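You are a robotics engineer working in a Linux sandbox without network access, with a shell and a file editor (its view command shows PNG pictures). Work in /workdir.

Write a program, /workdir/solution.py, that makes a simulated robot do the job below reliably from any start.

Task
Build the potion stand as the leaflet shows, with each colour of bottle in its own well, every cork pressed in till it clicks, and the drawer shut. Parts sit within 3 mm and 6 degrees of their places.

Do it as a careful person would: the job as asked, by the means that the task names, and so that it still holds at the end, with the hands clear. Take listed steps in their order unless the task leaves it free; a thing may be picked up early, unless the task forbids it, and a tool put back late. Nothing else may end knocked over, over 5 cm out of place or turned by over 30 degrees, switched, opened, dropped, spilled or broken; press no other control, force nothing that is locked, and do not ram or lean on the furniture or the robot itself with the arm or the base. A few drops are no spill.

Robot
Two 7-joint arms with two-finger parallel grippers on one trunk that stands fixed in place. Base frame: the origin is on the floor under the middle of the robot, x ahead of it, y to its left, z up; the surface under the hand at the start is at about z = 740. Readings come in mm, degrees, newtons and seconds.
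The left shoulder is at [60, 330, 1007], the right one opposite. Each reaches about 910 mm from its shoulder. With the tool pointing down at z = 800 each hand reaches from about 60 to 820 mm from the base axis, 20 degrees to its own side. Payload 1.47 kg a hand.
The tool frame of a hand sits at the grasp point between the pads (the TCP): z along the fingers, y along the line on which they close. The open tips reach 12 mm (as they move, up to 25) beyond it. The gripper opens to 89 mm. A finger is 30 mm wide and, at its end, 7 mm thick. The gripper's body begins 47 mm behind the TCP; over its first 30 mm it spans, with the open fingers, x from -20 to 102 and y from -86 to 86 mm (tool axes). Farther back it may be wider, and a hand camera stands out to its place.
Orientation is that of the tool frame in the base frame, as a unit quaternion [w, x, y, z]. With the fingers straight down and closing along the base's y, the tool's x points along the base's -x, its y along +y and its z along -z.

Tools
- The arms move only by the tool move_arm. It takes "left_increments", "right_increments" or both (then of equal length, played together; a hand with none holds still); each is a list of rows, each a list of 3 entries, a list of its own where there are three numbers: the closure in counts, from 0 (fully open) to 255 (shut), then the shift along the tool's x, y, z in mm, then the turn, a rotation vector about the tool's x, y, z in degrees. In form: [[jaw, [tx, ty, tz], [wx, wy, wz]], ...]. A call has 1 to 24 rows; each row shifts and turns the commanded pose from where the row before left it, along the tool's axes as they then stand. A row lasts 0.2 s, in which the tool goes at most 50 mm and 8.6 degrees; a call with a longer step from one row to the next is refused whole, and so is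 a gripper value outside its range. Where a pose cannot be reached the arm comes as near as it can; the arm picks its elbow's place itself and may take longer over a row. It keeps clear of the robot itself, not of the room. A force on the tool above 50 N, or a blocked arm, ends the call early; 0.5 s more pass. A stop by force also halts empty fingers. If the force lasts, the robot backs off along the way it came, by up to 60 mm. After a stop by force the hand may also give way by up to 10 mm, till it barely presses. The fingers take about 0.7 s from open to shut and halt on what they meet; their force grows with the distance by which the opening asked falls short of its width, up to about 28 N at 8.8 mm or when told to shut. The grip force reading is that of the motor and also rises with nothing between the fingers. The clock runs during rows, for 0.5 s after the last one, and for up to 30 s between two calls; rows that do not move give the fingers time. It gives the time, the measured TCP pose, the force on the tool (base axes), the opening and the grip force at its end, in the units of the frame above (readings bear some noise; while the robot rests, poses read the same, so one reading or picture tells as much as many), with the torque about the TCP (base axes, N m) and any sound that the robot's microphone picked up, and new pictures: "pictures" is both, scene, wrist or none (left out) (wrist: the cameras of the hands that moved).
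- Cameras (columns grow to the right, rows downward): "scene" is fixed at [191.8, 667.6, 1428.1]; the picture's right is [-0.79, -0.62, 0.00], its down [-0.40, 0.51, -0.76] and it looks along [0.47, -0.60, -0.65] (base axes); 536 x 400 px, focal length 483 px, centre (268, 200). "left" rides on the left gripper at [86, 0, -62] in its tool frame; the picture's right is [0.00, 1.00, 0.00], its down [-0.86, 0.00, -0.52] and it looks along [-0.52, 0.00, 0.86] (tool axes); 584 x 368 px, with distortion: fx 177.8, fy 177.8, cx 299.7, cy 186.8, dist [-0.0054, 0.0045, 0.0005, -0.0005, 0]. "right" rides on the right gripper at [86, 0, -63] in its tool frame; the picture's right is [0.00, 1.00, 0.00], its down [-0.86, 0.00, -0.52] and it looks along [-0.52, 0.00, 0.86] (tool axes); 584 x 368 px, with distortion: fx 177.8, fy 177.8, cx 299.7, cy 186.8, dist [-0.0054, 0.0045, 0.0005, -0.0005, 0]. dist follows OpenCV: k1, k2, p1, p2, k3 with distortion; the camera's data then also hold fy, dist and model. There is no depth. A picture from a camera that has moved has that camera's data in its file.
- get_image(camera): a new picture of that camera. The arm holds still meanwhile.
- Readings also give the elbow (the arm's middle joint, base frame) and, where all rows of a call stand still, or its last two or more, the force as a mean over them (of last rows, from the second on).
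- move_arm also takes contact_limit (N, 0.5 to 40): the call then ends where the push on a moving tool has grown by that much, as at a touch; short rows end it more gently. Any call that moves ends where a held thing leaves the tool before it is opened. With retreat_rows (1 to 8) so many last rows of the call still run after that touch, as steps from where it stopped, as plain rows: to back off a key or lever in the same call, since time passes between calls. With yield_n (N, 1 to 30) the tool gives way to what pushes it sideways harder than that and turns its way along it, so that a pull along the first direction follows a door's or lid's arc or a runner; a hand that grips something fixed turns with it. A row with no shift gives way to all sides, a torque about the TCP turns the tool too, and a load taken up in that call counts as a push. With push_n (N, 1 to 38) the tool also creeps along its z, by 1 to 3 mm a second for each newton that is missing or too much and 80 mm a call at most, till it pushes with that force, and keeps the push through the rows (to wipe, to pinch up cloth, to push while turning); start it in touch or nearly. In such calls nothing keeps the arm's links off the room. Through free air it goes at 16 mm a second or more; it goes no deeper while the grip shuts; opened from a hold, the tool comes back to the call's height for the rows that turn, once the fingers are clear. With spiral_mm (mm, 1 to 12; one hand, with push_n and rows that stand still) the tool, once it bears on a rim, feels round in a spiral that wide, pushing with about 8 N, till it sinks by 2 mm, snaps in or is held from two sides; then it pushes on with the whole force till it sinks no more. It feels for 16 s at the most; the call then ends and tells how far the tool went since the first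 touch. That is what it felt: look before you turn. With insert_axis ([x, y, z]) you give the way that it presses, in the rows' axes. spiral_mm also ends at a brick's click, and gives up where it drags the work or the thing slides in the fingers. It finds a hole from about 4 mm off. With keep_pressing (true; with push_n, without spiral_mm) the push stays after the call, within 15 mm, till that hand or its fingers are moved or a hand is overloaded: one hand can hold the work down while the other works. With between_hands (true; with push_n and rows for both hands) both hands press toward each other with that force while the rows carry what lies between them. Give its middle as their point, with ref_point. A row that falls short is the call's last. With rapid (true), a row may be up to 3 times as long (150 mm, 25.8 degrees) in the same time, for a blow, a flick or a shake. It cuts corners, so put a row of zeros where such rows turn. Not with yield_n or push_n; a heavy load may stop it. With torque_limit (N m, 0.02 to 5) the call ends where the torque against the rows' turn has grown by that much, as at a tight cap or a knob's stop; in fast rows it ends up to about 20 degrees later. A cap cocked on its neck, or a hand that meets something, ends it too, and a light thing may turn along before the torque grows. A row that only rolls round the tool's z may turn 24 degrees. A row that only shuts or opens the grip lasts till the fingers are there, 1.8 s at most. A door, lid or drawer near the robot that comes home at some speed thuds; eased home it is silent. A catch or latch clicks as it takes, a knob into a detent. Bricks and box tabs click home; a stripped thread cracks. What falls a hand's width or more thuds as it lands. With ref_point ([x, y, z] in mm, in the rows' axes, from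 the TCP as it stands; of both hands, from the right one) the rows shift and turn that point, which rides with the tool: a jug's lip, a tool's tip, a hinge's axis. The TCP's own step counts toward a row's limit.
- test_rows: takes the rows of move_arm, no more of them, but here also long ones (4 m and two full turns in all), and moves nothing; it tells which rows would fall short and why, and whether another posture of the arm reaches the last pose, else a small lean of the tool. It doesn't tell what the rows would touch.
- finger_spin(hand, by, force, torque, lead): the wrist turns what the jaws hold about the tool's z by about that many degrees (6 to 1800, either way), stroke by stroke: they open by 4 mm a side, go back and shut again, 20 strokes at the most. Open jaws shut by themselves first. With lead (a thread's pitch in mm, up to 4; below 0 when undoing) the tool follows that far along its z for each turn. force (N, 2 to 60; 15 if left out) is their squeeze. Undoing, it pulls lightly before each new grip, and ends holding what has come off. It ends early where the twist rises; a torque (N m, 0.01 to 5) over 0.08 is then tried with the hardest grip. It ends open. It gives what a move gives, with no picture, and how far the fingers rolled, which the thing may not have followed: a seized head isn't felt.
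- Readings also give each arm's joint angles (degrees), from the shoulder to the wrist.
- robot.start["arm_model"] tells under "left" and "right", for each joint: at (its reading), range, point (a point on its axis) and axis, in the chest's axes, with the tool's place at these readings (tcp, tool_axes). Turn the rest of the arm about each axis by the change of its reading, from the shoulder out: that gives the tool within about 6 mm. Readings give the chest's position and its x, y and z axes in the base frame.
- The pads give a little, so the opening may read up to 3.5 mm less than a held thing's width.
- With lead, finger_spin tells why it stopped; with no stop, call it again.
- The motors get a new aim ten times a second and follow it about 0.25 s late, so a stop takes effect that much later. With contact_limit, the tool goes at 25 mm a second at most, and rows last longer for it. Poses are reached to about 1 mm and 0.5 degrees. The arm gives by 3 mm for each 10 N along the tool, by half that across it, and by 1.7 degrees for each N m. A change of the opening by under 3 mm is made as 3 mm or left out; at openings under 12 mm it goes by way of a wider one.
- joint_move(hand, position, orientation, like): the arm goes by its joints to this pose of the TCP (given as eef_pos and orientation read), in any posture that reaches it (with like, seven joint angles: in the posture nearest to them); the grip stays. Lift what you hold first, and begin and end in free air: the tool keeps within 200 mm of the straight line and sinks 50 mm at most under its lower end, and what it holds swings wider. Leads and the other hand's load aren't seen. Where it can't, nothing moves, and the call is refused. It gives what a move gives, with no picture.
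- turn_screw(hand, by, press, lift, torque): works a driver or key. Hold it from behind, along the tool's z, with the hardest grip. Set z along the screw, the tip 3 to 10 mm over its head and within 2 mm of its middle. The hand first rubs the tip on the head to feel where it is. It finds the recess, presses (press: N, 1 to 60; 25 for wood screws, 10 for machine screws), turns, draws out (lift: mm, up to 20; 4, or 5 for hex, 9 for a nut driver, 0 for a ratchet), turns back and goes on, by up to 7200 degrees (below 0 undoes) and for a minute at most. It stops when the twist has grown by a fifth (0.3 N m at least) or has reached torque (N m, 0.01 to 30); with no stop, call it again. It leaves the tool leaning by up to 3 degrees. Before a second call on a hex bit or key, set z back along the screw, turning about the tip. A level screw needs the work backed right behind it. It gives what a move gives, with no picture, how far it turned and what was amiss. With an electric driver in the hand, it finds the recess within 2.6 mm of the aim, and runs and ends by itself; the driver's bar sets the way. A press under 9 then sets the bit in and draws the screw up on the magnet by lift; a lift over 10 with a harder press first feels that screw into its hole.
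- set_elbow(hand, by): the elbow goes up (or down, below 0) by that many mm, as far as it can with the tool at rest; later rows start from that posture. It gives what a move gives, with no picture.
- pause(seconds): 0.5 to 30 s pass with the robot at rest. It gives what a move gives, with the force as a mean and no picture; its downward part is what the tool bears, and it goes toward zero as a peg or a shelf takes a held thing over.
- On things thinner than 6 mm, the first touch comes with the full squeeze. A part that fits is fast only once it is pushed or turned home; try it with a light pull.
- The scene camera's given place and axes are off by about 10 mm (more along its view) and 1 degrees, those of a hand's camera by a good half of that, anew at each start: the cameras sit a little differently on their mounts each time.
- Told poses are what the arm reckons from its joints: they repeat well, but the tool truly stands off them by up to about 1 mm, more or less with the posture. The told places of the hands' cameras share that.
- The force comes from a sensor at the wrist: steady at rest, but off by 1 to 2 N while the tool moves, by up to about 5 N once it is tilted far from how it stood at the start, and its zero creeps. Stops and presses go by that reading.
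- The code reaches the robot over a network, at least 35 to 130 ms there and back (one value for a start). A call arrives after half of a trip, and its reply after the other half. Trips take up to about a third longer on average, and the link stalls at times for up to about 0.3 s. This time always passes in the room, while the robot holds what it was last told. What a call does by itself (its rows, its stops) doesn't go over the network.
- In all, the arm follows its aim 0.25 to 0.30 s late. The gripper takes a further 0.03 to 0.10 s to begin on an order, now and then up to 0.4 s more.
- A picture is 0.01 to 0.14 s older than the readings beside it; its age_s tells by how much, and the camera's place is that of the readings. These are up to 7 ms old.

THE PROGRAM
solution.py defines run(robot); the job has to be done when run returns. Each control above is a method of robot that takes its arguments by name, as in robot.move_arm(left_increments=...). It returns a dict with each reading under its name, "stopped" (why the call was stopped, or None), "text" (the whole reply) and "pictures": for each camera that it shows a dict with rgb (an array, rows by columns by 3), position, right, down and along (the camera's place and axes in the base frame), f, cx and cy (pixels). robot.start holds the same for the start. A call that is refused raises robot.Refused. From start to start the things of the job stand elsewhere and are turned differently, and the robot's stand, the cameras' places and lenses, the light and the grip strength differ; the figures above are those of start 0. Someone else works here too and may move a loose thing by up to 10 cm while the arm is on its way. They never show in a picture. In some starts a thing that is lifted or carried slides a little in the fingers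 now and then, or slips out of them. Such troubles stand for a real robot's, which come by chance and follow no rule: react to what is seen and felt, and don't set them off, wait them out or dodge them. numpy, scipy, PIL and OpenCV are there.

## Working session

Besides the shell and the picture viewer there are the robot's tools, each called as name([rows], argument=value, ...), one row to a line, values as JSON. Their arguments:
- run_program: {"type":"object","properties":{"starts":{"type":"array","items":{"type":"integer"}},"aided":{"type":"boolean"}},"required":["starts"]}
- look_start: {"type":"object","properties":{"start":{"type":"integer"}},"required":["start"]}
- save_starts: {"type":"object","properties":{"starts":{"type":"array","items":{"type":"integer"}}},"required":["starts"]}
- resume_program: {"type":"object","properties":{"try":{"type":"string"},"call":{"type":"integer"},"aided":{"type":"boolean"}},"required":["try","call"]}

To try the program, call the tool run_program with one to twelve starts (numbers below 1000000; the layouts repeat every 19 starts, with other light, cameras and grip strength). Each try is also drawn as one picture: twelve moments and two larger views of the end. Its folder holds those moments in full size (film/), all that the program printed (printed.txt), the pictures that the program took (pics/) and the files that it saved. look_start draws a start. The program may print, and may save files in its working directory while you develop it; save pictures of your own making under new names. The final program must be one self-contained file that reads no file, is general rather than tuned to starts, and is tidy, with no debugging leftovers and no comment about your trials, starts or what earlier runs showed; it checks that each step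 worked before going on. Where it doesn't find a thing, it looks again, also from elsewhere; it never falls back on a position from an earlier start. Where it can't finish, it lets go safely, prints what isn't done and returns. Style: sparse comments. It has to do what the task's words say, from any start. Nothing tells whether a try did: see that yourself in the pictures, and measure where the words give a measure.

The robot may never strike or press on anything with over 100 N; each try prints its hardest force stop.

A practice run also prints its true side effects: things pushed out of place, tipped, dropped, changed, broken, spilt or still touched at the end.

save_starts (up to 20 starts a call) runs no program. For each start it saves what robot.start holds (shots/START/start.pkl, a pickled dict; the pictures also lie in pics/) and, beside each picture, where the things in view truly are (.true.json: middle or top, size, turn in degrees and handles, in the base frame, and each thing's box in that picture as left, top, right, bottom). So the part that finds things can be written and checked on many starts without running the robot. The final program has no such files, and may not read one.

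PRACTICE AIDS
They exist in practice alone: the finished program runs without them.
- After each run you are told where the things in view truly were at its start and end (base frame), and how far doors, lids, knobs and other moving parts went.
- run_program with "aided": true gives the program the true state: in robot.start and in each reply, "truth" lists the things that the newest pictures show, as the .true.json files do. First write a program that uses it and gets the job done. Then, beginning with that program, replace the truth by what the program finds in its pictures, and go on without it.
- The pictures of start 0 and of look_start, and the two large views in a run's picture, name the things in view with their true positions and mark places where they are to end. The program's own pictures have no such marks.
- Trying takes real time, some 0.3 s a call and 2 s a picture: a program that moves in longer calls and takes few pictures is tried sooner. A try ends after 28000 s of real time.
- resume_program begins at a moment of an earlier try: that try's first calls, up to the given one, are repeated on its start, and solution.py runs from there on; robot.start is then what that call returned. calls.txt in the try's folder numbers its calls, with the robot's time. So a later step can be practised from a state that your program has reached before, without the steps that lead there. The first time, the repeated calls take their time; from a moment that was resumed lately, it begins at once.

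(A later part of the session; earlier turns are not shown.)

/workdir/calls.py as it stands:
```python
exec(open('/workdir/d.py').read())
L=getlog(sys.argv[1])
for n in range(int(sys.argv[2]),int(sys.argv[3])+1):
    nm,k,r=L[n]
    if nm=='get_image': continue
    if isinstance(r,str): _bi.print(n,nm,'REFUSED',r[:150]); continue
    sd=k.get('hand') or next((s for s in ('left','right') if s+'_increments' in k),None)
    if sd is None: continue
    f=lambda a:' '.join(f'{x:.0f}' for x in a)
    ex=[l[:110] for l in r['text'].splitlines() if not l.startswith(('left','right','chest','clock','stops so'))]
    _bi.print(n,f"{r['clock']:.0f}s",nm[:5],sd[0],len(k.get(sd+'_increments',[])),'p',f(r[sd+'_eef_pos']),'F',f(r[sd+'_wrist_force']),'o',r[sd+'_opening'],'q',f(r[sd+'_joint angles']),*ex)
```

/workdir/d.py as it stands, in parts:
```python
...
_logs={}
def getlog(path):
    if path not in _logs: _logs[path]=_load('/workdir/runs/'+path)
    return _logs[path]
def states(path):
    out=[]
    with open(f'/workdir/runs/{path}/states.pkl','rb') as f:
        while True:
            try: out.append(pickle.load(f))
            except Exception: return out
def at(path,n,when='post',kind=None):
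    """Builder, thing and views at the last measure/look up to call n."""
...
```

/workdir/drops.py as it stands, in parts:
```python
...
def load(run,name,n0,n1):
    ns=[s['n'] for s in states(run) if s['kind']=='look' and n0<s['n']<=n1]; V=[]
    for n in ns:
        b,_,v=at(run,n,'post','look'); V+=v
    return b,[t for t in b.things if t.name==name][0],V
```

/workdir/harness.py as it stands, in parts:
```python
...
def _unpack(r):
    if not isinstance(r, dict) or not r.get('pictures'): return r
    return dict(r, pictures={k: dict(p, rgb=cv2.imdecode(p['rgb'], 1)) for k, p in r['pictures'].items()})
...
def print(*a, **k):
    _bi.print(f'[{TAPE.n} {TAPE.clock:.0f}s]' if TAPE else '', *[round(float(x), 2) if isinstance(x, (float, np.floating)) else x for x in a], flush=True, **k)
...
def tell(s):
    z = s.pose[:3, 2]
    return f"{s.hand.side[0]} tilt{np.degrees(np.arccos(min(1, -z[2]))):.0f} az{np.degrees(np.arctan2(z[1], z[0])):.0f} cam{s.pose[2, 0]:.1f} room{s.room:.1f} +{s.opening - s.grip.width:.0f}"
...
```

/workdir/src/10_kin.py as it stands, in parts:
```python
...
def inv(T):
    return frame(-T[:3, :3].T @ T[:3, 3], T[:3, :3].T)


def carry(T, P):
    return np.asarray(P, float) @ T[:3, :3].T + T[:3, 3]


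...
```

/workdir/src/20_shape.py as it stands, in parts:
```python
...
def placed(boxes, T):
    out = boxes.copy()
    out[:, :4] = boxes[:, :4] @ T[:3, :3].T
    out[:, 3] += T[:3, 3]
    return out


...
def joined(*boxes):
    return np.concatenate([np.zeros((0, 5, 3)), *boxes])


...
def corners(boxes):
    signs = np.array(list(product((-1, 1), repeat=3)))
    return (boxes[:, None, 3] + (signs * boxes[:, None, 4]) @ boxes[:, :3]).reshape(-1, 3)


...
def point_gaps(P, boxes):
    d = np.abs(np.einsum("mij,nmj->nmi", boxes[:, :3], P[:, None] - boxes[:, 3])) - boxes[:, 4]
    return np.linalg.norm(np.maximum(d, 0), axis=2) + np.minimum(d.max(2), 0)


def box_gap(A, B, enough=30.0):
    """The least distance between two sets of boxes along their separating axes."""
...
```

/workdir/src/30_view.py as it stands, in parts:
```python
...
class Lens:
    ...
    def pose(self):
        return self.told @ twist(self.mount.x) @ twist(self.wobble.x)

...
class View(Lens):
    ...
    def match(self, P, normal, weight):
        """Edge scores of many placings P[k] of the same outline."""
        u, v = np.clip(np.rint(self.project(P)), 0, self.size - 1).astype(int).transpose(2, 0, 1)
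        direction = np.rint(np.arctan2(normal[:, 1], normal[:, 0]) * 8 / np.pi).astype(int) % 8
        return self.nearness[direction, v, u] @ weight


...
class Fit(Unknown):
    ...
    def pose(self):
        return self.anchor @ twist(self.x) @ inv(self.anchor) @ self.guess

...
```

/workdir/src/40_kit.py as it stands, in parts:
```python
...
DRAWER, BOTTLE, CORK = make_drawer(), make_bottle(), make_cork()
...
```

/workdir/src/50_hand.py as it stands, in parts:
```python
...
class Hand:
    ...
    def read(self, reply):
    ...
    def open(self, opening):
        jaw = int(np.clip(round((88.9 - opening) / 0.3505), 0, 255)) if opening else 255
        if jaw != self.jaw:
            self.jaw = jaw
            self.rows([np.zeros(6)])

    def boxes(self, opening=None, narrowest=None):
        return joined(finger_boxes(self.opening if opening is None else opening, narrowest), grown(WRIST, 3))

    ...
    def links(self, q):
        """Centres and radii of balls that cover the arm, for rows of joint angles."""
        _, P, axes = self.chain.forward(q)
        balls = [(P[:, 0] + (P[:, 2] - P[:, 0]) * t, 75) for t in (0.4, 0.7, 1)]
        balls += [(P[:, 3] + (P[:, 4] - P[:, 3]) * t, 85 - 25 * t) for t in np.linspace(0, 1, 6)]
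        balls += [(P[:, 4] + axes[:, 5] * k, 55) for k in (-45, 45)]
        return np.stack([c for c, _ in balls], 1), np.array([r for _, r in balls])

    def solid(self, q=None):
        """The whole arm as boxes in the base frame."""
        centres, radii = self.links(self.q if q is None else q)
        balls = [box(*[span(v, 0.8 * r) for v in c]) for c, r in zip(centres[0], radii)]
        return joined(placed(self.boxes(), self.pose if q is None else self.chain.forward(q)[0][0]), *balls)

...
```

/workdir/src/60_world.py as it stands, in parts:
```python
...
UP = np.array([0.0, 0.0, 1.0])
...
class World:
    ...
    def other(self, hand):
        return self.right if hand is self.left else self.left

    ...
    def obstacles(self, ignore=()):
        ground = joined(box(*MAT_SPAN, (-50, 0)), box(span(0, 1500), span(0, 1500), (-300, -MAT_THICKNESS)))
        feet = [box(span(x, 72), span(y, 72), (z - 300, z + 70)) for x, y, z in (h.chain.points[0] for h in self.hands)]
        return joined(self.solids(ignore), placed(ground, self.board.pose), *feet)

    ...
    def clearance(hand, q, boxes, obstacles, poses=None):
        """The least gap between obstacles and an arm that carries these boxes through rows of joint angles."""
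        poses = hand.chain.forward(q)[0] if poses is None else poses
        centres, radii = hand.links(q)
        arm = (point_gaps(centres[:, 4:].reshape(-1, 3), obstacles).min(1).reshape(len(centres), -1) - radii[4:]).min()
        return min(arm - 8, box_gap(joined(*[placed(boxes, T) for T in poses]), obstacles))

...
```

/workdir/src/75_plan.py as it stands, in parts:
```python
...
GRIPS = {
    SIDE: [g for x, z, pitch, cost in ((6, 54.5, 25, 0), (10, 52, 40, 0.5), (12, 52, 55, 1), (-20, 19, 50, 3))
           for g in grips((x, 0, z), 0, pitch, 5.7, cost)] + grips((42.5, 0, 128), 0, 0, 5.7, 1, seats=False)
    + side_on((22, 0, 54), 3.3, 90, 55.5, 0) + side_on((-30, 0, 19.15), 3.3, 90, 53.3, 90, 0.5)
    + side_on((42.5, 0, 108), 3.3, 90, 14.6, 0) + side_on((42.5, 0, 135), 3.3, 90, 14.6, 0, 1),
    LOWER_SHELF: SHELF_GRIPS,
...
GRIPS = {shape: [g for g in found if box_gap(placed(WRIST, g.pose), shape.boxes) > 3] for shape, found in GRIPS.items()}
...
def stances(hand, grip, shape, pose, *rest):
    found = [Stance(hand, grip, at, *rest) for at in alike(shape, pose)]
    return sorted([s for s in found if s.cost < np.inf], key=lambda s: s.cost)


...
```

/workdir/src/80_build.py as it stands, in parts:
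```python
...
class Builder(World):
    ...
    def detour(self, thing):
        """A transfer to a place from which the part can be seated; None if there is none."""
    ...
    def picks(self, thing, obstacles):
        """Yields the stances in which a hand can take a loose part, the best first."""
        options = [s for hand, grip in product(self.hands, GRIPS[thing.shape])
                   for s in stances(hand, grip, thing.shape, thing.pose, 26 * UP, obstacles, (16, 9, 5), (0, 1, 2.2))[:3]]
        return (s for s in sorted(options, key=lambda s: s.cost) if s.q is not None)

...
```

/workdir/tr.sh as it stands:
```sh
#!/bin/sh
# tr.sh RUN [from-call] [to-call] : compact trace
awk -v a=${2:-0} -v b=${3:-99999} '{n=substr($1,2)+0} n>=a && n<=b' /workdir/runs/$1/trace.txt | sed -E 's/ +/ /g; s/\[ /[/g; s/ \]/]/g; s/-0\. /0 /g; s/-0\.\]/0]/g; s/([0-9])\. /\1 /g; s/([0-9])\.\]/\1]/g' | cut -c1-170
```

```bash
cd /workdir && python calls.py 025_start9 384 401; python - <<'EOF'
exec(open('/workdir/d.py').read())
L=getlog('025_start9')
for n in (393,394,396): _bi.print(L[n][2])
_bi.print(L[399][1], L[399][2]['text'])
_bi.print(_unpack(L[0])['arm_model']['left']['range'])
EOF
```

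```text
384 564s move_ r 5 p 413 -244 819 F -0 0 -0 o 3.9 q 9 -5 5 150 0 34 -76
385 566s move_ r 2 p 413 -244 869 F -1 0 -0 o 3.9 q 14 -12 -0 147 -0 44 -76
386 568s joint r 0 p 389 9 864 F -0 0 -0 o 3.9 q 43 8 3 125 -1 47 -43
387 569s move_ r 2 p 389 9 814 F -0 0 -0 o 3.9 q 43 14 3 127 -2 39 -43
388 571s move_ l 1 p 230 561 1087 F -0 -0 -0 o 30.4 q -52 -37 -1 130 -0 87 37
389 578s move_ l 2 p 230 561 1137 F -0 0 -0 o 30.4 q -52 -35 -1 120 -0 95 37
390 579s joint l 0 p 418 514 1243 F 0 -0 0 o 30.4 q -12 -37 -4 120 -25 64 31
391 582s joint l 0 p 489 231 1394 F -0 -0 0 o 30.4 q 30 -40 -8 120 -50 33 25
392 584s joint l 0 p 236 -33 1483 F -0 -0 0 o 30.4 q 68 -42 -10 120 -71 -1 17
393 joint_move REFUSED it found no way there; nothing moved
394 joint_move REFUSED it found no way there; nothing moved
395 585s joint l 0 p 140 -51 1489 F -0 -1 0 o 30.4 q 78 -42 -10 121 -71 -9 10
396 joint_move REFUSED it found no way there; nothing moved
397 586s move_ l 4 p 96 -47 1487 F -0 -0 0 o 30.4 q 83 -44 -11 122 -72 -13 8
398 588s move_ r 1 p 388 10 814 F -1 -0 -0 o 3.9 q 43 14 3 127 -2 39 -42
399 591s move_ l 2 p 96 -48 1487 F -0 -0 0 o 30.4 q 83 -43 -11 122 -72 -13 8
400 592s move_ r 1 p 388 10 814 F -1 -0 -0 o 3.9 q 43 14 3 127 -2 39 -43
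401 595s move_ l 2 p 96 -48 1487 F -0 -0 0 o 30.4 q 83 -43 -11 122 -72 -13 8
it found no way there; nothing moved
it found no way there; nothing moved
it found no way there; nothing moved
{'left_increments': [[168, [12.040269383927807, -20.831719635666104, 6.787610637293142], [-2.097857534146819e-14, -2.01111572903135e-15, 1.3551402948482631e-15]], [168, [12.040269383927921, -20.83171963566656, 6.787610637293255], [-2.788720303127595e-14, -1.6288584035515385e-15, -1.4534865154080784e-16]]]} clock: 590.8
left_eef_pos: [95.6, -47.6, 1487.4]
left_orientation: [0.179, 0.177, -0.577, 0.777]
left_wrist_force: [-0.3, -0.4, 0.2]
left_wrist_torque: [0.11, 0.03, 0.1]
left_opening: 30.4
left_grasp_force: 0.0
left_joint angles: [82.9, -43.4, -10.6, 122.4, -72.3, -13.0, 7.7]
left_elbow: [49.0, 494.1, 1255.1]
left hand out of reach, approached as far as the arm can: row 1 (row 1: the arm would meet the robot's body; short by 25.0 mm and 0.0 degrees)
right_eef_pos: [388.2, 9.6, 813.5]
right_orientation: [0.004, 0.707, 0.707, -0.002]
right_wrist_force: [-1.0, 0.0, -0.4]
right_wrist_torque: [0.02, -0.15, 0.01]
right_opening: 3.9
right_grasp_force: 25.7
right_joint angles: [43.2, 14.1, 3.0, 127.0, -1.8, 39.1, -42.6]
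right_elbow: [147.0, -244.1, 1278.0]
left joints allow a turn about the tool's z of: [290.0, -360.0]
chest position: [-0.0, -0.0, 1007.0]
chest axes: [[1.0, 0.0, 0.0], [0.0, 1.0, 0.0], [0.0, 0.0, 1.0]]
[[-175.0, 175.0], [-116.0, 118.0], [-175.0, 175.0], [-3.0, 181.0], [-175.0, 175.0], [-95.0, 178.0], [-175.0, 175.0]]
```

```bash
cd /workdir && cat > t53.py <<'EOF'
exec(open('/workdir/d.py').read())
import glob
for f in sorted(glob.glob('/workdir/runs/02[05]_*')):
    run=f.split('/')[-1]; L=getlog(run); last={}
    for n in range(1,len(L)):
        nm,a,r=L[n]
        if isinstance(r,str):
            sd=a.get('hand'); _bi.print(run,n,nm,sd,np.round(last.get(sd,[])),np.round(a.get('like',[])),r[:90])
        elif nm!='get_image':
            for s in ('left','right'): last[s]=r[s+'_joint angles']
            if nm=='joint_move':
                d=np.abs(np.array(a['like'])-last[a['hand']]).max()
                if d>25: _bi.print(run,n,'far',np.round(a['like']),np.round(last[a['hand']]))
            ex=[l for l in r['text'].splitlines() if 'short' in l or 'reach' in l or 'near' in l]
            if ex: _bi.print(run,n,ex[0][:200], np.round(last['left' if 'left_increments' in a else 'right']))
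    _logs.clear()
EOF
python t53.py | cut -c1-260
```

```text
020_start0 303 joint_move right [  3.   6.   8. 100. -30.  73.  71.] [ 71.  46.   2.  79. -59.  51. 104.] it found no way there; nothing moved
020_start0 306 joint_move right [ 37.  26.   4.  89. -44.  62.  87.] [ 71.  46.   2.  79. -59.  51. 104.] it found no way there; nothing moved
020_start0 309 joint_move right [ 54.  36.   3.  84. -52.  57.  95.] [ 71.  46.   2.  79. -59.  51. 104.] it found no way there; nothing moved
020_start0 312 joint_move right [ 63.  41.   2.  82. -55.  54.  99.] [ 71.  46.   2.  79. -59.  51. 104.] it found no way there; nothing moved
020_start0 313 right hand out of reach, approached as far as the arm can: row 4 (row 4: the arm would meet the other arm; short by 7.0 mm and 1.0 degrees) [ 70.  46.   3.  80. -59.  52. 104.]
020_start0 324 joint_move right [ 64.  51.   5.  67. -38.  53. -99.] [ 56.  26. -19. 108.  40. -13. -25.] it found no way there; nothing moved
020_start0 363 joint_move left [  -4.   14.    2.  125.   51.   63. -133.] [ 25.  21.   8.  96. -52.  35.  71.] it found no way there; nothing moved
020_start0 400 joint_move left [ -5.  26.  -1. 124. -46. -20.  31.] [ 32.  10.   5. 122. -72.  29. 100.] it found no way there; nothing moved
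020_start0 717 joint_move left [ -2.  42.  -2.  75. -45.  27.  37.] [  4.  29.  -2.  97. -98. -46.  67.] it found no way there; nothing moved
020_start0 720 joint_move left [  2.  36.  -4.  87. -68. -11.  50.] [  4.  29.  -2.  97. -98. -46.  67.] it found no way there; nothing moved
020_start0 774 joint_move left [ 13.  41.  -2.  57.   1.  82. 122.] [  49.   20.    3.  126. -121.   71.  -29.] it found no way there; nothing moved
020_start0 775 joint_move left [ 13.  41.  -2.  57.   1.  82. 122.] [ 31.  30.   0.  91. -60.  77.  46.] it found no way there; nothing moved
020_start2 649 joint_move left [ 73.   9.   6. 133. -56.  59. 135.] [ 57.   7.   2. 122. -62.  44. -75.] it found no way there; nothing moved
020_start2 691 joint_move right [  15.   -2.   17.  117.    0.   65. -149.] [ 72.  38.   2.  89. -55.  62. 116.] it found no way there; nothing moved
020_start2 694 joint_move right [ 42.  18.  12. 103. -28.  63. -16.] [ 72.  38.   2.  89. -55.  62. 116.] it found no way there; nothing moved
020_start2 697 joint_move right [ 59.  28.   5.  96. -41.  62.  50.] [ 72.  38.   2.  89. -55.  62. 116.] it found no way there; nothing moved
020_start2 700 joint_move right [ 66.  33.   3.  93. -48.  62.  83.] [ 72.  38.   2.  89. -55.  62. 116.] it found no way there; nothing moved
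020_start2 703 joint_move right [ 70.  36.   1.  91. -50.  61.  99.] [ 72.  38.   2.  89. -55.  62. 116.] it found no way there; nothing moved
020_start2 704 right hand out of reach, approached as far as the arm can: row 1 (row 1: the arm would meet the other arm; short by 4.0 mm and 2.0 degrees) [ 72.  37.   0.  90. -51.  61. 105.]
020_start3 461 joint_move left [ 31.  -2.  19. 119. -49.  66. -75.] [   2.   -1.    9.  128. -117.  -28.  -87.] it found no way there; nothing moved
020_start3 464 joint_move left [ 21.  -1.  10. 123. -82.  19. -82.] [   2.   -1.    9.  128. -117.  -28.  -87.] it found no way there; nothing moved
020_start3 471 joint_move left [  10.    0.    2.  127. -118.  -28.  -86.] [ 35.   2.  -2. 126.  -0. -32.   4.] it found no way there; nothing moved
020_start3 472 joint_move left [  10.    0.    2.  127. -118.  -28.  -86.] [ 23.   1.  -0. 126. -59. -30. -41.] it found no way there; nothing moved
020_start3 479 joint_move left [ 20.   2.  13. 126.   2. -32.   2.] [ 60.   3.  -6. 125. 117. -35.  94.] it found no way there; nothing moved
020_start3 486 joint_move left [ 57.   4.  -3. 124. 117. -35.  94.] [ 53.   5.  -1. 125.  30.  11.  16.] it found no way there; nothing moved
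020_start3 487 joint_move left [ 57.   4.  -3. 124. 117. -35.  94.] [ 55.   5.  -2. 124.  74. -12.  55.] it found no way there; nothing moved
020_start3 492 joint_move left [ 56.   4.  -3. 124.  74. -12.  55.] [ 53.   5.  -1. 125.  30.  11.  16.] it found no way there; nothing moved
020_start3 502 joint_move left [ 50.  -2.   0. 118. -50.  67. -75.] [   2.   -1.    9.  128. -117.  -28.  -87.] it found no way there; nothing moved
020_start3 505 joint_move left [ 40.  -1.  -8. 123. -83.  20. -81.] [   2.   -1.    9.  128. -117.  -28.  -87.] it found no way there; nothing moved
020_start3 508 far [   2.   -1.    9.  128. -117.  -28.  -87.] [  29.   -1.  -17.  128. -118.  -28.  -86.]
020_start3 512 joint_move left [  31.  -10.  -18.  154.  -83.  -21. -125.] [ 69.   3.   1. 138. -53.  62. -44.] it found no way there; nothing moved
020_start3 513 joint_move left [  31.  -10.  -18.  154.  -83.  -21. -125.] [ 50.  -4.  -8. 146. -68.  20. -85.] it found no way there; nothing moved
020_start3 603 joint_move left [ 36.  -4.   0. 117. -86.  26. -78.] [  13.   -7.    4.  129. -126.  -27.  -74.] it found no way there; nothing moved
020_start3 618 joint_move left [  18.    7.   -4.  116. -125.  -30.  -77.] [ 32.   8.   1. 115.  -2. -33.   5.] it found no way there; nothing moved
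020_start3 623 joint_move left [ 30.   8.   4. 115.  -1. -32.   4.] [ 47.  10.   5. 114. 121. -36.  87.] it found no way there; nothing moved
020_start3 640 joint_move left [ 45.  10.   7. 114. 121. -36.  87.] [ 31.   8.   2. 115.  -2. -33.   5.] it found no way there; nothing moved
020_start3 645 joint_move left [ 34.   8.  -1. 115.  -3. -32.   6.] [  17.    6.   -3.  116. -124.  -29.  -77.] it found no way there; nothing moved
020_start3 658 joint_move left [  15.    6.   -1.  116. -124.  -29.  -78.] [ 30.   8.   3. 115.  -1. -32.   4.] it found no way there; nothing moved
020_start3 663 joint_move left [ 29.   8.   4. 115.  -2. -32.   4.] [ 47.  10.   5. 114. 121. -36.  87.] it found no way there; nothing moved
020_start3 680 joint_move left [ 46.  10.   6. 114. 121. -36.  87.] [ 47.   9.   4. 114.  77. -11.  48.] it found no way there; nothing moved
020_start3 685 joint_move left [ 44.   9.   7. 114.  78. -11.  47.] [ 47.   9.   3. 114.  34.  13.   8.] it found no way there; nothing moved
020_start3 704 joint_move left [ 38.  -4.  -2. 117. -86.  26. -78.] [  13.   -7.    4.  129. -126.  -27.  -74.] it found no way there; nothing moved
020_start3 719 joint_move left [  17.    6.   -3.  116. -125.  -29.  -76.] [ 31.   8.   1. 115.  -2. -32.   5.] it found no way there; nothing moved
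020_start3 724 joint_move left [ 30.   8.   3. 115.  -1. -33.   4.] [ 47.  10.   5. 114. 121. -36.  87.] it found no way there; nothing moved
020_start3 741 joint_move left [ 46.  10.   6. 114. 122. -36.  86.] [ 60.  24. -10. 118.  12.  -6.  -5.] it found no way there; nothing moved
020_start3 742 joint_move left [ 46.  10.   6. 114. 122. -36.  86.] [ 53.  17.  -2. 116.  67. -21.  40.] it found no way there; nothing moved
020_start3 745 joint_move left [ 46.  13.   6. 114.  94. -29.  63.] [ 53.  17.  -2. 116.  67. -21.  40.] it found no way there; nothing moved
020_start3 750 joint_move left [ 51.  16.   0. 117.  64. -21.  42.] [ 60.  24. -10. 118.  12.  -6.  -5.] it found no way there; nothing moved
020_start7 221 far [ 26.  29.   0.  80.  -0.  72. 118.] [14. 24.  1. 95. -0. 61. 22.]
020_start7 331 joint_move left [  6.  44.  -4.  78.  12.  39. 158.] [  39.   20.    0.  104.  -10.   38. -155.] it found no way there; nothing moved
020_start7 365 joint_move left [  10.   18.    8.  119.  -18.   25. -149.] [ 29.  29.  -2.  90.  17.  45. 136.] it found no way there; nothing moved
020_start7 396 joint_move left [ 26.  11.   4. 125. -29.  41. -90.] [ 32.  40.  -2.  62.  18.  66. 124.] it found no way there; nothing moved
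020_start7 451 joint_move left [ 34.  28.   2.  96.  50.  16. -44.] [ 50.  38.   5.  79. 103. -47. -79.] it found no way there; nothing moved
020_start7 454 joint_move left [ 42.  33.   4.  89.  73. -16. -58.] [ 50.  38.   5.  79. 103. -47. -79.] it found no way there; nothing moved
020_start7 510 joint_move right [ 47.  10.   3. 134. -75.  43. 128.] [ 29.  16.   4. 113. -66.  27. -92.] it found no way there; nothing moved
020_start8 598 joint_move left [-27.   8.   7.  70. -99. -26. -54.] [ 25.  17.   2.  79. -77.  21. -48.] it found no way there; nothing moved
025_start1 59 joint_move right [  -2.   36.   25.   48.  -60.   70. -129.] [  3.  35.  10.  59. -97.  21. -89.] it found no way there; nothing moved
025_start1 533 joint_move right [  32.   41.   -5.   94. -105.  -36.   72.] [ 32.  31.  -3. 101. -93. -16.  33.] it found no way there; nothing moved
025_start1 536 joint_move right [ 33.  32.  -4. 100. -95. -17.  34.] [ 33.  22.  -1. 107. -82.   3.  -7.] it found no way there; nothing moved
025_start1 599 joint_move left [ 48.  28.   0.  98.  55.   6. -49.] [ 60.  32.  -2.  95.  91. -33. -67.] it found no way there; nothing moved
025_start1 678 joint_move left [  -6.    5.    1.  135. -101.  -21.   -6.] [ 22.  10.   2. 119. -77.  12. -49.] it found no way there; nothing moved
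025_start11 372 far [  7.  10.  -0. 124. -11.  37. -97.] [   5.    5.    5.  132.  -16.   30. -141.]
025_start11 561 joint_move left [ 24.  -6.  -8. 136.  82.  16.  -6.] [ 46.  -4. -10. 132. 100.  -7.  40.] it found no way there; nothing moved
025_start11 564 joint_move left [ 33.  -4.   3. 132.  97.  -6.  43.] [ 67.  -1. -10. 128. 118. -29.  87.] it found no way there; nothing moved
025_start11 566 far [ 67.  -1. -10. 128. 118. -29.  87.] [ 42.  -1.  15. 128. 119. -29.  86.]
025_start11 889 joint_move left [ 28.  16.   2. 125. 107. -42. -58.] [ 37.  13.  -0. 122.  68. -15. -62.] it found no way there; nothing moved
025_start11 892 joint_move left [ 37.  14.   0. 121.  70. -15. -64.] [ 44.  11.   1. 119.  28.  11. -66.] it found no way there; nothing moved
025_start12 343 joint_move right [  63.   71.    2.   25.   -2.   84. -113.] [ 60.  62.   0.  41. -22.  80. -70.] it found no way there; nothing moved
025_start12 453 joint_move left [ 22.  13.   8. 127. -52.  25.  85.] [  5.   5.  17. 139. -53. -13.  39.] it found no way there; nothing moved
025_start12 703 joint_move left [ 36.  23.   0.  99.  65.   4. -39.] [ 53.  24.   0. 106.  95. -46. -62.] it found no way there; nothing moved
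025_start14 486 joint_move left [ -8.   8.   7. 118. -54.   9.  14.] [ -8.   8.  11. 117. -91.  -9.  60.] it found no way there; nothing moved
025_start14 489 joint_move left [ -4.   8.   7. 119. -84.  -9.  53.] [  -7.    8.   14.  115. -128.  -27.  106.] it found no way there; nothing moved
025_start14 627 joint_move left [-16.  15.  -1. 118. -96. -19.  24.] [  0.  12.   1. 114. -80.   5. -15.] it found no way there; nothing moved
025_start15 312 joint_move left [ 84. -36.   7. 161. -49.  96.   2.] [ 83.  -3.  27. 128. -49.  69.  36.] it found no way there; nothing moved
025_start15 314 joint_move left [ 85. -20.  16. 144. -50.  83.  19.] [ 83.  -3.  27. 128. -49.  69.  36.] it found no way there; nothing moved
025_start15 315 joint_move left [ 85. -20.  16. 144. -50.  83.  19.] [ 84. -11.  21. 136. -50.  76.  28.] it found no way there; nothing moved
025_start15 316 left hand out of reach, approached as far as the arm can: row 2 (row 2: the arm would meet the robot's body; short by 15.0 mm and 2.0 degrees) [ 85. -17.  17. 141. -49.  81.  22.]
025_start15 734 joint_move left [-36.  12.  -6. 153. -76. -41.  20.] [  2.   7.  -2. 141. -69.   2. -27.] it found no way there; nothing moved
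025_start9 351 far [ 33.   3. -25. 130.   8.  54. 135.] [ 11. -12.   2. 147.   2.  44. 101.]
025_start9 393 joint_move left [ 68. -42. -10. 120. -71.  -1.  17.] [112. -44. -14. 119. -99. -30.  13.] it found no way there; nothing moved
025_start9 394 joint_move left [ 68. -42. -10. 120. -71.  -1.  17.] [ 90. -43. -12. 120. -85. -16.  15.] it found no way there; nothing moved
025_start9 396 joint_move left [ 78. -42. -10. 121. -71.  -9.  10.] [ 90. -43. -12. 120. -85. -16.  15.] it found no way there; nothing moved
025_start9 397 left hand out of reach, approached as far as the arm can: row 2 (row 2: the arm would meet the robot's body; short by 3.0 mm and 1.0 degrees) [ 83. -44. -11. 122. -72. -13.   8.]
025_start9 399 left hand out of reach, approached as far as the arm can: row 1 (row 1: the arm would meet the robot's body; short by 25.0 mm and 0.0 degrees) [ 83. -43. -11. 122. -72. -13.   8.]
025_start9 401 left hand out of reach, approached as far as the arm can: row 1 (row 1: the arm would meet the robot's body; short by 25.0 mm and 0.0 degrees) [ 83. -43. -11. 122. -72. -13.   8.]
025_start9 403 left hand out of reach, approached as far as the arm can: row 1 (row 1: the arm would meet the robot's body; short by 25.0 mm and 0.0 degrees) [ 83. -43. -11. 122. -72. -13.   8.]
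025_start9 405 left hand out of reach, approached as far as the arm can: row 1 (row 1: the arm would meet the robot's body; short by 25.0 mm and 0.0 degrees) [ 83. -43. -11. 122. -72. -13.   8.]
025_start9 407 left hand out of reach, approached as far as the arm can: row 1 (row 1: the arm would meet the robot's body; short by 25.0 mm and 0.0 degrees) [ 83. -43. -11. 122. -72. -13.   8.]
025_start9 409 left hand out of reach, approached as far as the arm can: row 1 (row 1: the arm would meet the robot's body; short by 25.0 mm and 0.0 degrees) [ 83. -43. -11. 122. -72. -13.   8.]
025_start9 411 left hand out of reach, approached as far as the arm can: row 1 (row 1: the arm would meet the robot's body; short by 25.0 mm and 0.0 degrees) [ 83. -43. -11. 122. -72. -13.   8.]
025_start9 413 left hand out of reach, approached as far as the arm can: row 1 (row 1: the arm would meet the robot's body; short by 25.0 mm and 0.0 degrees) [ 83. -43. -11. 122. -72. -13.   8.]
025_start9 415 left hand out of reach, approached as far as the arm can: row 1 (row 1: the arm would meet the robot's body; short by 25.0 mm and 0.0 degrees) [ 83. -43. -11. 122. -72. -13.   8.]
```

```bash
cd /workdir && cat > t54.py <<'EOF'
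exec(open('/workdir/d.py').read())
for run,n,sd in (('025_start9',397,'left'),('025_start15',316,'left'),('020_start0',313,'right'),('020_start2',704,'right')):
    L=getlog(run)
    class R: start=_unpack(L[0]); Refused=_Refused
    b=Builder(R)
    for h in b.hands: h.read(L[n][2])
    h=getattr(b,sd); o=b.other(h)
    c,r=h.links(h.q)
    _bi.print(run,n,'tcp',h.pose[:3,3],'z',h.pose[:3,2],'shoulder',h.chain.points[0])
    P=corners(placed(h.boxes(),h.pose)); k=np.argsort(np.hypot(P[:,0],P[:,1]))[:4]; _bi.print(' nearest corners to axis',P[k].round())
    _bi.print(' links',c[0].round().tolist(),r)
    _bi.print(' clearance to other',World.clearance(h,h.q,h.boxes(),o.solid()), 'ball gaps',(point_gaps(c[0],o.solid()).min(1)-r).round(), 'box',box_gap(placed(h.boxes(),h.pose),o.solid(),200))
    c2,r2=o.links(o.q); D=np.linalg.norm(c[0][:,None]-c2[0],axis=2)-r[:,None]-r2; _bi.print(' ball-ball',D.min(),np.unravel_index(D.argmin(),D.shape), 'other ball to my boxes',(point_gaps(c2[0],placed(h.boxes(),h.pose)).min(1)-r2).round())
    _logs.clear()
EOF
python t54.py; python - <<'EOF'
import pickle
s=pickle.load(open('/workdir/shots/0/start.pkl','rb')); print(s.keys()); print(s['arm_model'].keys()); print(s['text'][:1500])
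EOF
```

```text
025_start9 397 tcp [  95.5  -47.3 1487.3] z [ 0.07 -0.96  0.27] shoulder [  59.87  330.02 1007.  ]
 nearest corners to axis [[   2.   16. 1545.]
 [ -17.    6. 1511.]
 [  24.    2. 1489.]
 [   6.   34. 1495.]]
 links [[50.0, 410.0, 1092.0], [42.0, 470.0, 1156.0], [34.0, 530.0, 1220.0], [49.0, 494.0, 1255.0], [69.0, 433.0, 1283.0], [89.0, 371.0, 1310.0], [109.0, 310.0, 1338.0], [129.0, 248.0, 1365.0], [149.0, 187.0, 1393.0], [133.0, 175.0, 1352.0], [165.0, 199.0, 1433.0]] [75. 75. 75. 85. 80. 75. 70. 65. 60. 55. 55.]
 clearance to other 30.0 ball gaps [360. 419. 486. 447. 400. 359. 324. 299. 263. 239. 299.] box 129.84523825428863
 ball-ball 256.47798355126406 (9, 5) other ball to my boxes [326. 258. 195. 172. 188. 218. 260. 306. 357. 385. 341.]
025_start15 316 tcp [173.6   1.3 994.2] z [ 0.83  0.08 -0.55] shoulder [  59.97  330.02 1007.  ]
 nearest corners to axis [[  -8.   36. 1067.]
 [   0.   37. 1069.]
 [ -44.   12. 1199.]
 [ -11.  -44. 1050.]]
 links [[57.0, 364.0, 1119.0], [55.0, 389.0, 1203.0], [53.0, 414.0, 1287.0], [41.0, 365.0, 1302.0], [31.0, 301.0, 1275.0], [20.0, 237.0, 1248.0], [9.0, 173.0, 1221.0], [-2.0, 109.0, 1195.0], [-12.0, 45.0, 1168.0], [-35.0, 70.0, 1138.0], [10.0, 21.0, 1198.0]] [75. 75. 75. 85. 80. 75. 70. 65. 60. 55. 55.]
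 clearance to other 30.0 ball gaps [344. 376. 421. 388. 347. 305. 262. 222. 183. 223. 155.] box 72.27086972180064
 ball-ball 167.56850060980702 (10, 4) other ball to my boxes [120. 149. 194. 166. 138. 113. 101. 116. 145. 184. 118.]
020_start0 313 tcp [387.7 302.8 855.2] z [ 0.7   0.07 -0.71] shoulder [  60.1 -330.  1007. ]
 nearest corners to axis [[ 156.  237. 1033.]
 [ 217.  243. 1093.]
 [ 232.  238.  960.]
 [ 234.  245.  954.]]
 links [[88.0, -251.0, 1089.0], [109.0, -192.0, 1151.0], [130.0, -133.0, 1212.0], [140.0, -98.0, 1175.0], [159.0, -35.0, 1148.0], [178.0, 27.0, 1122.0], [196.0, 89.0, 1095.0], [215.0, 151.0, 1069.0], [234.0, 214.0, 1042.0], [264.0, 228.0, 1073.0], [204.0, 200.0, 1012.0]] [75. 75. 75. 85. 80. 75. 70. 65. 60. 55. 55.]
 clearance to other 30.0 ball gaps [331. 270. 221. 184. 152. 128. 106.  90. 100. 134.  79.] box 73.26785560815739
 ball-ball 93.13555680933953 (10, 0) other ball to my boxes [ 78. 148. 224. 216. 196. 180. 181. 201. 237. 226. 264.]
020_start2 704 tcp [381.3 216.  861.7] z [ 0.66 -0.15 -0.73] shoulder [  60.13 -330.08 1007.  ]
 nearest corners to axis [[ 151.  218. 1053.]
 [ 221.  196.  978.]
 [ 225.  201.  971.]
 [ 215.  218. 1110.]]
 links [[82.0, -263.0, 1101.0], [98.0, -213.0, 1171.0], [115.0, -163.0, 1242.0], [128.0, -123.0, 1210.0], [147.0, -62.0, 1181.0], [166.0, -1.0, 1152.0], [186.0, 59.0, 1123.0], [205.0, 120.0, 1093.0], [224.0, 181.0, 1064.0], [258.0, 193.0, 1092.0], [191.0, 169.0, 1036.0]] [75. 75. 75. 85. 80. 75. 70. 65. 60. 55. 55.]
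 clearance to other 30.0 ball gaps [328. 274. 231. 188. 149. 123. 106.  91.  89. 125.  65.] box 72.26894486526155
 ball-ball 80.63487754658107 (10, 0) other ball to my boxes [ 72. 127. 197. 191. 184. 180. 185. 208. 247. 234. 276.]
dict_keys(['stopped', 'text', 'clock', 'left_eef_pos', 'left_orientation', 'left_wrist_force', 'left_wrist_torque', 'left_opening', 'left_grasp_force', 'left_joint angles', 'left_elbow', 'right_eef_pos', 'right_orientation', 'right_wrist_force', 'right_wrist_torque', 'right_opening', 'right_grasp_force', 'right_joint angles', 'right_elbow', 'chest position', 'chest axes', 'pictures', 'arm_model'])
dict_keys(['left', 'right'])
clock: 0.0
left_eef_pos: [393.9, 242.5, 1063.5]
left_orientation: [0.001, 0.0, 1.0, 0.0]
left_wrist_force: [0.0, 0.0, 0.0]
left_wrist_torque: [0.0, 0.0, 0.0]
left_opening: 88.9
left_grasp_force: 0.0
left_joint angles: [82.0, -44.5, -45.9, 124.0, -30.3, 90.2, -134.6]
left_elbow: [71.9, 513.1, 1242.0]
right_eef_pos: [448.5, -114.5, 1028.9]
right_orientation: [0.0, 0.0, 1.0, 0.0]
right_wrist_force: [0.0, 0.0, 0.0]
right_wrist_torque: [0.0, 0.0, 0.0]
right_opening: 88.9
right_grasp_force: 0.1
right_joint angles: [35.4, -6.7, -6.0, 114.1, -0.7, 72.6, -150.3]
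right_elbow: [78.1, -323.9, 1303.9]
chest position: [0.1, -0.0, 1007.0]
chest axes: [[1.0, 0.0, 0.0], [0.0, 1.0, 0.0], [0.0, 0.0, 1.0]]
```

```bash
cd /workdir && ./tr.sh 025_start14 0 120 | head -16; grep -n "pick\|TROUBLE\|found" runs/025_start14/trace.txt | tail -22 | cut -c1-150; cat > t55.py <<'EOF'
exec(open('/workdir/d.py').read())
b,_,V=at('025_start14',817)
c=b.corks[-1]; c.lost=False
S=states('025_start14'); 
_bi.print(c.pose, carry(inv(b.base.pose),c.pose[:3,3]))
for t in b.parts: t.done=t.placed
o=b.obstacles([c])
t=time.time(); P=list(b.picks(c,o)); _bi.print('picks',[tell(s) for s in P],time.time()-t)
opts=[s for hand, grip in product(b.hands, GRIPS[CORK]) for s in stances(hand, grip, CORK, c.pose, 26 * UP, o, (16, 9, 5), (0, 1, 2.2))]
_bi.print([ (tell(s),s.q is not None) for s in opts])
built = joined(*[placed(t.shape.boxes, b.base.pose @ t.seat) for t in b.parts if t.shape is not CORK])
_bi.print([tell(s) for s in b.picks(c, joined(b.obstacles(b.parts), built))])
_bi.print(b.detour(c))
EOF
OMP_NUM_THREADS=1 python t55.py
```

```text
[104 149s] stock [0.88, 0.92, 0.81, 0.85, 0.92, 0.86, 0.81] [601.9 86.2 747.1]
[104 149s] hunt [775.9 -171.6 747.7] [0 0 1] 0.81 776.87 379.34
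[104 149s] found drawer [775.9 -171.6 747.7] [0 0 1] 0.81
[104 149s] found yellow bottle [606 339.4 747.5] [0 0 1] 0.68
[104 149s] found pink bottle [692.7 281.9 747.5] [0 0 1] 0.66
[104 149s] found green bottle [390.9 356.9 754.3] [-1 -0.1 -0.1] 0.7
[104 149s] found red bottle [528.5 210.3 747.5] [0 0 1] 0.8
[104 149s] found blue bottle [666.2 387.4 747.5] [0 0 1] 0.71
[104 149s] found cork of the yellow bottle [465.9 410.9 754] [-0.2 1 0] 0.73
[104 149s] found cork of the pink bottle [701.8 159.6 755.4] [-0.8 0.6 0] 0.68
[104 149s] found cork of the green bottle [642.8 244.8 754.7] [-0.8 0.6 -0.1] 0.67
[104 149s] found cork of the red bottle [670.5 343.1 754.9] [1 0.2 0] 0.64
[104 149s] found cork of the blue bottle [559.1 418.7 754] [-0.9 0.5 0] 0.67
[104 149s] pick left side l tilt25 az2 cam-0.4 room8.0 +16
[108 176s] confirm 0.85 159 [0 0.1 0.2 -0.1 0 -0.4]
[111 180s] closed 6.0 5.7 [0.1 -0.2 -0.4 -0.1 0.1 -0.1] [0.3 0.5 0.1]
81:[245 362s] pick sign r tilt12 az91 cam-0.2 room2.0 +16
99:[287 427s] pick drawer r tilt0 az60 cam0.0 room8.0 +16
117:[334 498s] pick yellow bottle l tilt20 az-39 cam-0.3 room8.0 +16
133:[376 561s] pick pink bottle l tilt45 az32 cam0.7 room6.5 +16
149:[415 617s] pick green bottle l tilt0 az4 cam-0.0 room4.4 +16
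165:[446 654s] pick red bottle l tilt45 az-96 cam0.7 room8.0 +16
168:[456 673s] TROUBLE the red bottle isn't where it was
169:[469 691s] found red bottle [550.  241.1 746.4] [-0.  0.  1.] 0.72
170:[469 691s] pick red bottle l tilt46 az-80 cam0.7 room7.7 +16
188:[511 748s] pick blue bottle l tilt45 az-45 cam0.7 room8.0 +16
209:[554 824s] pick cork of the yellow bottle l tilt45 az-77 cam0.7 room1.0 +16
230:[610 903s] pick cork of the pink bottle l tilt45 az-28 cam0.7 room1.9 +16
253:[668 983s] pick cork of the green bottle l tilt0 az-167 cam-0.0 room1.8 +16
278:[743 1086s] found cork of the blue bottle [659.4 265.4 753.6] [-0.8  0.6 -0.1] 0.75
279:[743 1086s] pick cork of the red bottle l tilt52 az-40 cam0.8 room1.7 +16
301:[799 1161s] TROUBLE no grip for the cork of the blue bottle
302:[817 1190s] found cork of the blue bottle [703.7 159.3 753.8] [-0.7  0.7 -0. ] 0.69
303:[817 1190s] TROUBLE no grip for the cork of the blue bottle
304:[834 1217s] found cork of the blue bottle [703.7 159.  753.4] [-0.7  0.7 -0. ] 0.72
305:[834 1217s] TROUBLE no grip for the cork of the blue bottle
306:[852 1246s] found cork of the blue bottle [703.2 160.  754.8] [-0.8  0.7 -0. ] 0.72
307:[852 1246s] TROUBLE no grip for the cork of the blue bottle
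[[  0.03  -0.63  -0.77 701.84]
 [ -0.02  -0.77   0.63 159.59]
 [ -1.    -0.01  -0.04 755.38]
 [  0.     0.     0.     1.  ]] [99.95 71.64 -5.75]
picks [] 0.11160922050476074
[]
[]
None
```

View /workdir/runs/025_start14/film.png

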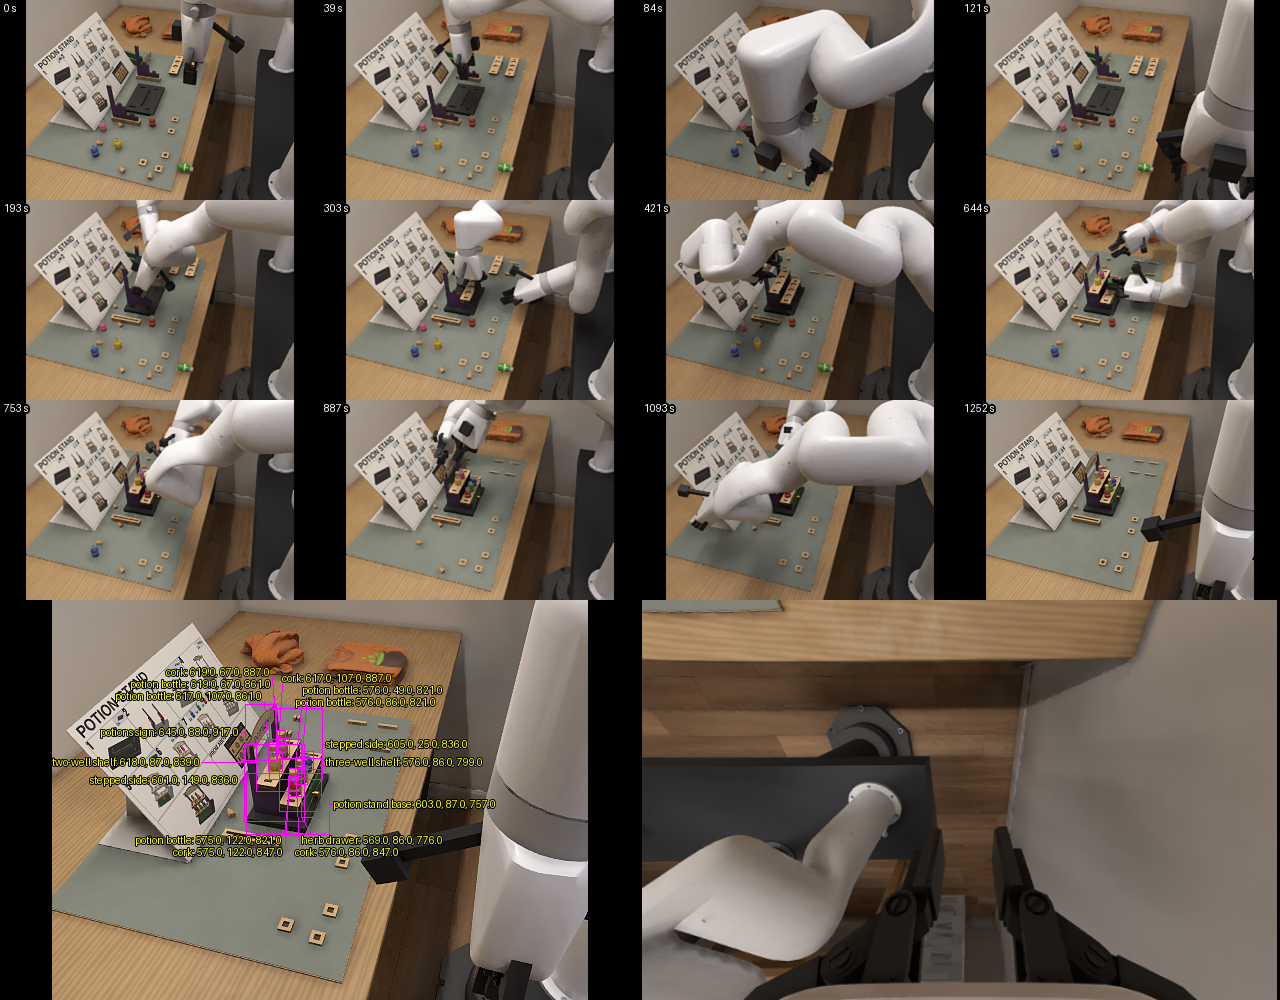

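```bash
cd /workdir && ./tr.sh 025_start1 640 680 | cut -c1-150; echo; ./tr.sh 025_start1 775 860| grep -v press | cut -c1-150; echo;  ./tr.sh 025_start15 770 860| grep -v press | cut -c1-150
```

```text
[640 902s] pick cork of the green bottle l tilt45 az-2 cam0.7 room1.4 +16
[646 914s] confirm 0.57 35 [-0.3 -1.3 0 0 0 0.5]
[649 918s] closed 0.0 14.6 [0.2 -0.1 -0.8 0 -0.2 -0.2] [0.1 -0.5 0.8]
[651 920s] TROUBLE the fingers missed the cork of the green bottle
[664 938s] found cork of the blue bottle [518 43.2 753.3] [-0.3 -1 0] 0.7
[664 938s] pick cork of the green bottle l tilt45 az-65 cam0.7 room2.7 +16
[671 951s] confirm 0.59 34 [-1.4 -1.1 -0.1 0 0 -0.7]
[674 956s] closed 14.8 14.6 [0.2 0.3 -0.5 0 0.1 0] [0.2 -0.2 0.4]
[675 957s] insert l tilt45 az2 cam-0.7 room8.0 +9
[678 961s] REFUSED left 2 [-5.6 5.1 1 134.7 -101 -21.3 -5.5] [22.1 10.5 1.7 119 -77.4 12.1 -49.2]

[781 1103s] pick cork of the blue bottle r tilt0 az-174 cam0.0 room1.6 +16
[784 1106s] confirm 0.69 41 [0 -0.1 0 0 -0.1 -1]
[787 1110s] closed 14.4 14.6 [-0.1 0 -0.2 0.1 0 -0.2] [-0.5 -0.1 -0.2]
[788 1112s] insert r tilt90 az62 cam-1.0 room3.3 +9
[795 1123s] watch 2.95 [64.9 36.2 0 129.2 49.6 -44.7 -13.6]
[801 1131s] part [56 58 57 53 26 32 33]
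[801 1131s] measure 0.69 2082 0.57 53 [0.2 0.1 0.8 0 0.1 0.1] [0.3 0.1 0 0 4.7 0.1]
[801 1131s] TROUBLE the cork of the blue bottle has shifted too far in the fingers
[801 1131s] set down r tilt5 az180 cam-0.1 room0.9 +9 [498.2 -246.8 753.3]
[824 1170s] found cork of the blue bottle [496.4 -247.4 753.8] [-1 0 0] 0.71
[824 1170s] pick cork of the blue bottle l tilt45 az2 cam0.7 room2.2 +16
[834 1185s] confirm 0.59 34 [-0.2 -0.9 0 0 0.1 -1.1]
[837 1189s] closed 15.2 14.6 [-0.3 -0.4 -0.7 -0.1 -0.2 -0.2] [-0.2 0 0.5]
[838 1191s] insert l tilt45 az2 cam-0.7 room4.8 +9
[845 1202s] watch 2.84 [-2.4 37.6 0 84 29.4 80.3 -133.1]
[854 1215s] part [57 57 56 54 43 43 51]
[854 1215s] measure 0.66 2485 0.6 58 [0.9 0.5 0.6 -0.1 0.2 0] [-0.7 -0.3 1 -0.5 0.8 0.6]
[858 1218s] part [59 70 70 49 54 38 0]
[858 1218s] measure 0.66 2273 0.75 56 [0.5 0.2 0.5 0 0.2 0] [1 0.4 0.9 -0.4 -1.2 0.1]

[772 1086s] pick cork of the blue bottle l tilt0 az-19 cam0.0 room1.4 +16
[778 1094s] confirm 0.64 43 [-1.1 0.9 0 0 -0.1 0.5]
[781 1098s] closed 14.4 14.6 [0.2 0.1 -0.5 0 -0.1 0] [-0.2 -0.1 0]
[782 1100s] insert l tilt90 az20 cam-1.0 room4.5 +9
[786 1107s] watch 2.69 [5.9 49.4 0 79 48.7 84.6 -134]
[792 1115s] part [44 48 48 48 34 33 35]
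[792 1115s] measure 0.66 1772 0.46 58 [0.6 -0.3 0.8 0 0.1 0] [0.1 -0.1 0.1 0 1.5 -0.2]
[796 1119s] part [52 61 56 53 63 54 0]
[796 1119s] measure 0.63 1594 0.61 55 [0.6 -0.4 0.7 0 0.1 0.1] [0.8 0.2 2 0 7.8 0.5]
[796 1119s] TROUBLE the cork of the blue bottle has shifted too far in the fingers
[796 1119s] set down l tilt9 az135 cam-0.2 room2.2 +9 [392.2 37.7 753.3]
[816 1150s] found cork of the blue bottle [391.4 39.7 753] [-0.7 0.7 0] 0.62
[816 1150s] pick cork of the blue bottle r tilt45 az-42 cam0.7 room1.4 +16
[832 1177s] confirm 0.62 33 [-0.9 -0.1 0 0 0 -1.2]
[835 1181s] closed 14.7 14.6 [0.1 0 0.1 0.3 -0.3 0] [-0.2 0.4 0.4]
[836 1183s] insert r tilt45 az-0 cam-0.7 room4.9 +9
[844 1195s] watch 2.97 [12.5 30.7 0 80.6 25.5 93.2 -45.7]
[849 1201s] part [66 67 66 66 34 39 34]
[849 1201s] measure 0.67 2127 0.67 61 [-0.4 0 1 0 0.1 0.1] [-0.8 0.5 -0.5 0.1 1.7 -0.5]
[853 1205s] part [66 66 65 52 55 48 50]
[853 1205s] measure 0.66 1938 0.66 59 [-0.2 -0.6 1.1 0 0.1 0.1] [0.3 -0.1 -0.4 0 2.2 0]
[856 1207s] part [68 68 68 55 55 53 0]
[856 1207s] measure 0.66 1950 0.68 60 [-0.1 -0.4 1.1 0 0.1 0] [-0.1 0.1 -0.2 -0.2 0.5 0.2]
[859 1212s] peck [0 0.3 -0.7 0.1 0.1 0.1] [-0.5 -0.2 1] False
```

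```bash
cd /workdir && cat > t56.py <<'EOF'
import glob,re,numpy as np,sys
ok={};bad=[]
for f in sorted(glob.glob('runs/0[2-9]*/trace.txt')):
    run=f.split('/')[1]
    if run[:3] in ('021','022','023','024'): continue
    L=[re.match(r'\[(\d+) (\d+)s\] (.*)',l).groups() for l in open(f) if l.startswith('[')]
    for i,(n,t,s) in enumerate(L):
        if s.startswith('pick'): name=re.sub(r' [lr] tilt.*','',s[5:]); kind='cork' if 'cork' in name else name.split()[-1]
        if s.startswith('confirm') and i+1<len(L):
            nx=L[i+1][2]
            if nx.startswith('closed'): ok.setdefault(kind,[]).append(float(s.split()[1]))
            elif 'TROUBLE' in nx: bad.append((run,n,kind,s.split()[1:3],nx[8:50]))
for k,v in ok.items(): print(k,len(v),np.percentile(v,[0,10,50,100]))
for b in bad: print(*b)
EOF
python t56.py
```

```text
side 25 [0.71  0.748 0.83  0.92 ]
shelf 24 [0.86  0.873 0.91  0.96 ]
sign 12 [0.51  0.762 0.79  0.88 ]
drawer 17 [0.65  0.688 0.8   0.9  ]
bottle 50 [0.5  0.57 0.72 0.84]
cork 51 [0.5  0.54 0.61 0.78]
020_start0 497 cork ['0.49', '32'] the cork of the yellow bottle isn't where 
020_start0 697 cork ['0.44', '31'] the cork of the red bottle isn't where it 
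020_start3 402 bottle ['0.21', '88'] the green bottle isn't where it was
020_start7 429 cork ['0.42', '34'] the cork of the green bottle isn't where i
020_start7 593 cork ['0.4', '34'] the cork of the blue bottle isn't where it
020_start7 610 cork ['0.48', '36'] the cork of the blue bottle isn't where it
020_start7 627 cork ['0.64', '36'] the cork of the blue bottle lies otherwise
020_start7 634 cork ['0.39', '37'] the cork of the blue bottle isn't where it
020_start7 650 cork ['0.43', '32'] the cork of the blue bottle isn't where it
020_start7 661 cork ['0.35', '35'] the cork of the blue bottle isn't where it
020_start7 676 cork ['0.44', '36'] the cork of the blue bottle isn't where it
020_start8 284 drawer ['0.45', '225'] the drawer isn't where it was
020_start8 753 cork ['0.46', '37'] the cork of the green bottle isn't where i
025_start13 155 side ['0.14', '108'] the right side isn't where it was
025_start14 456 bottle ['0.17', '86'] the red bottle isn't where it was
025_start9 283 cork ['0.48', '35'] the cork of the green bottle isn't where i
```

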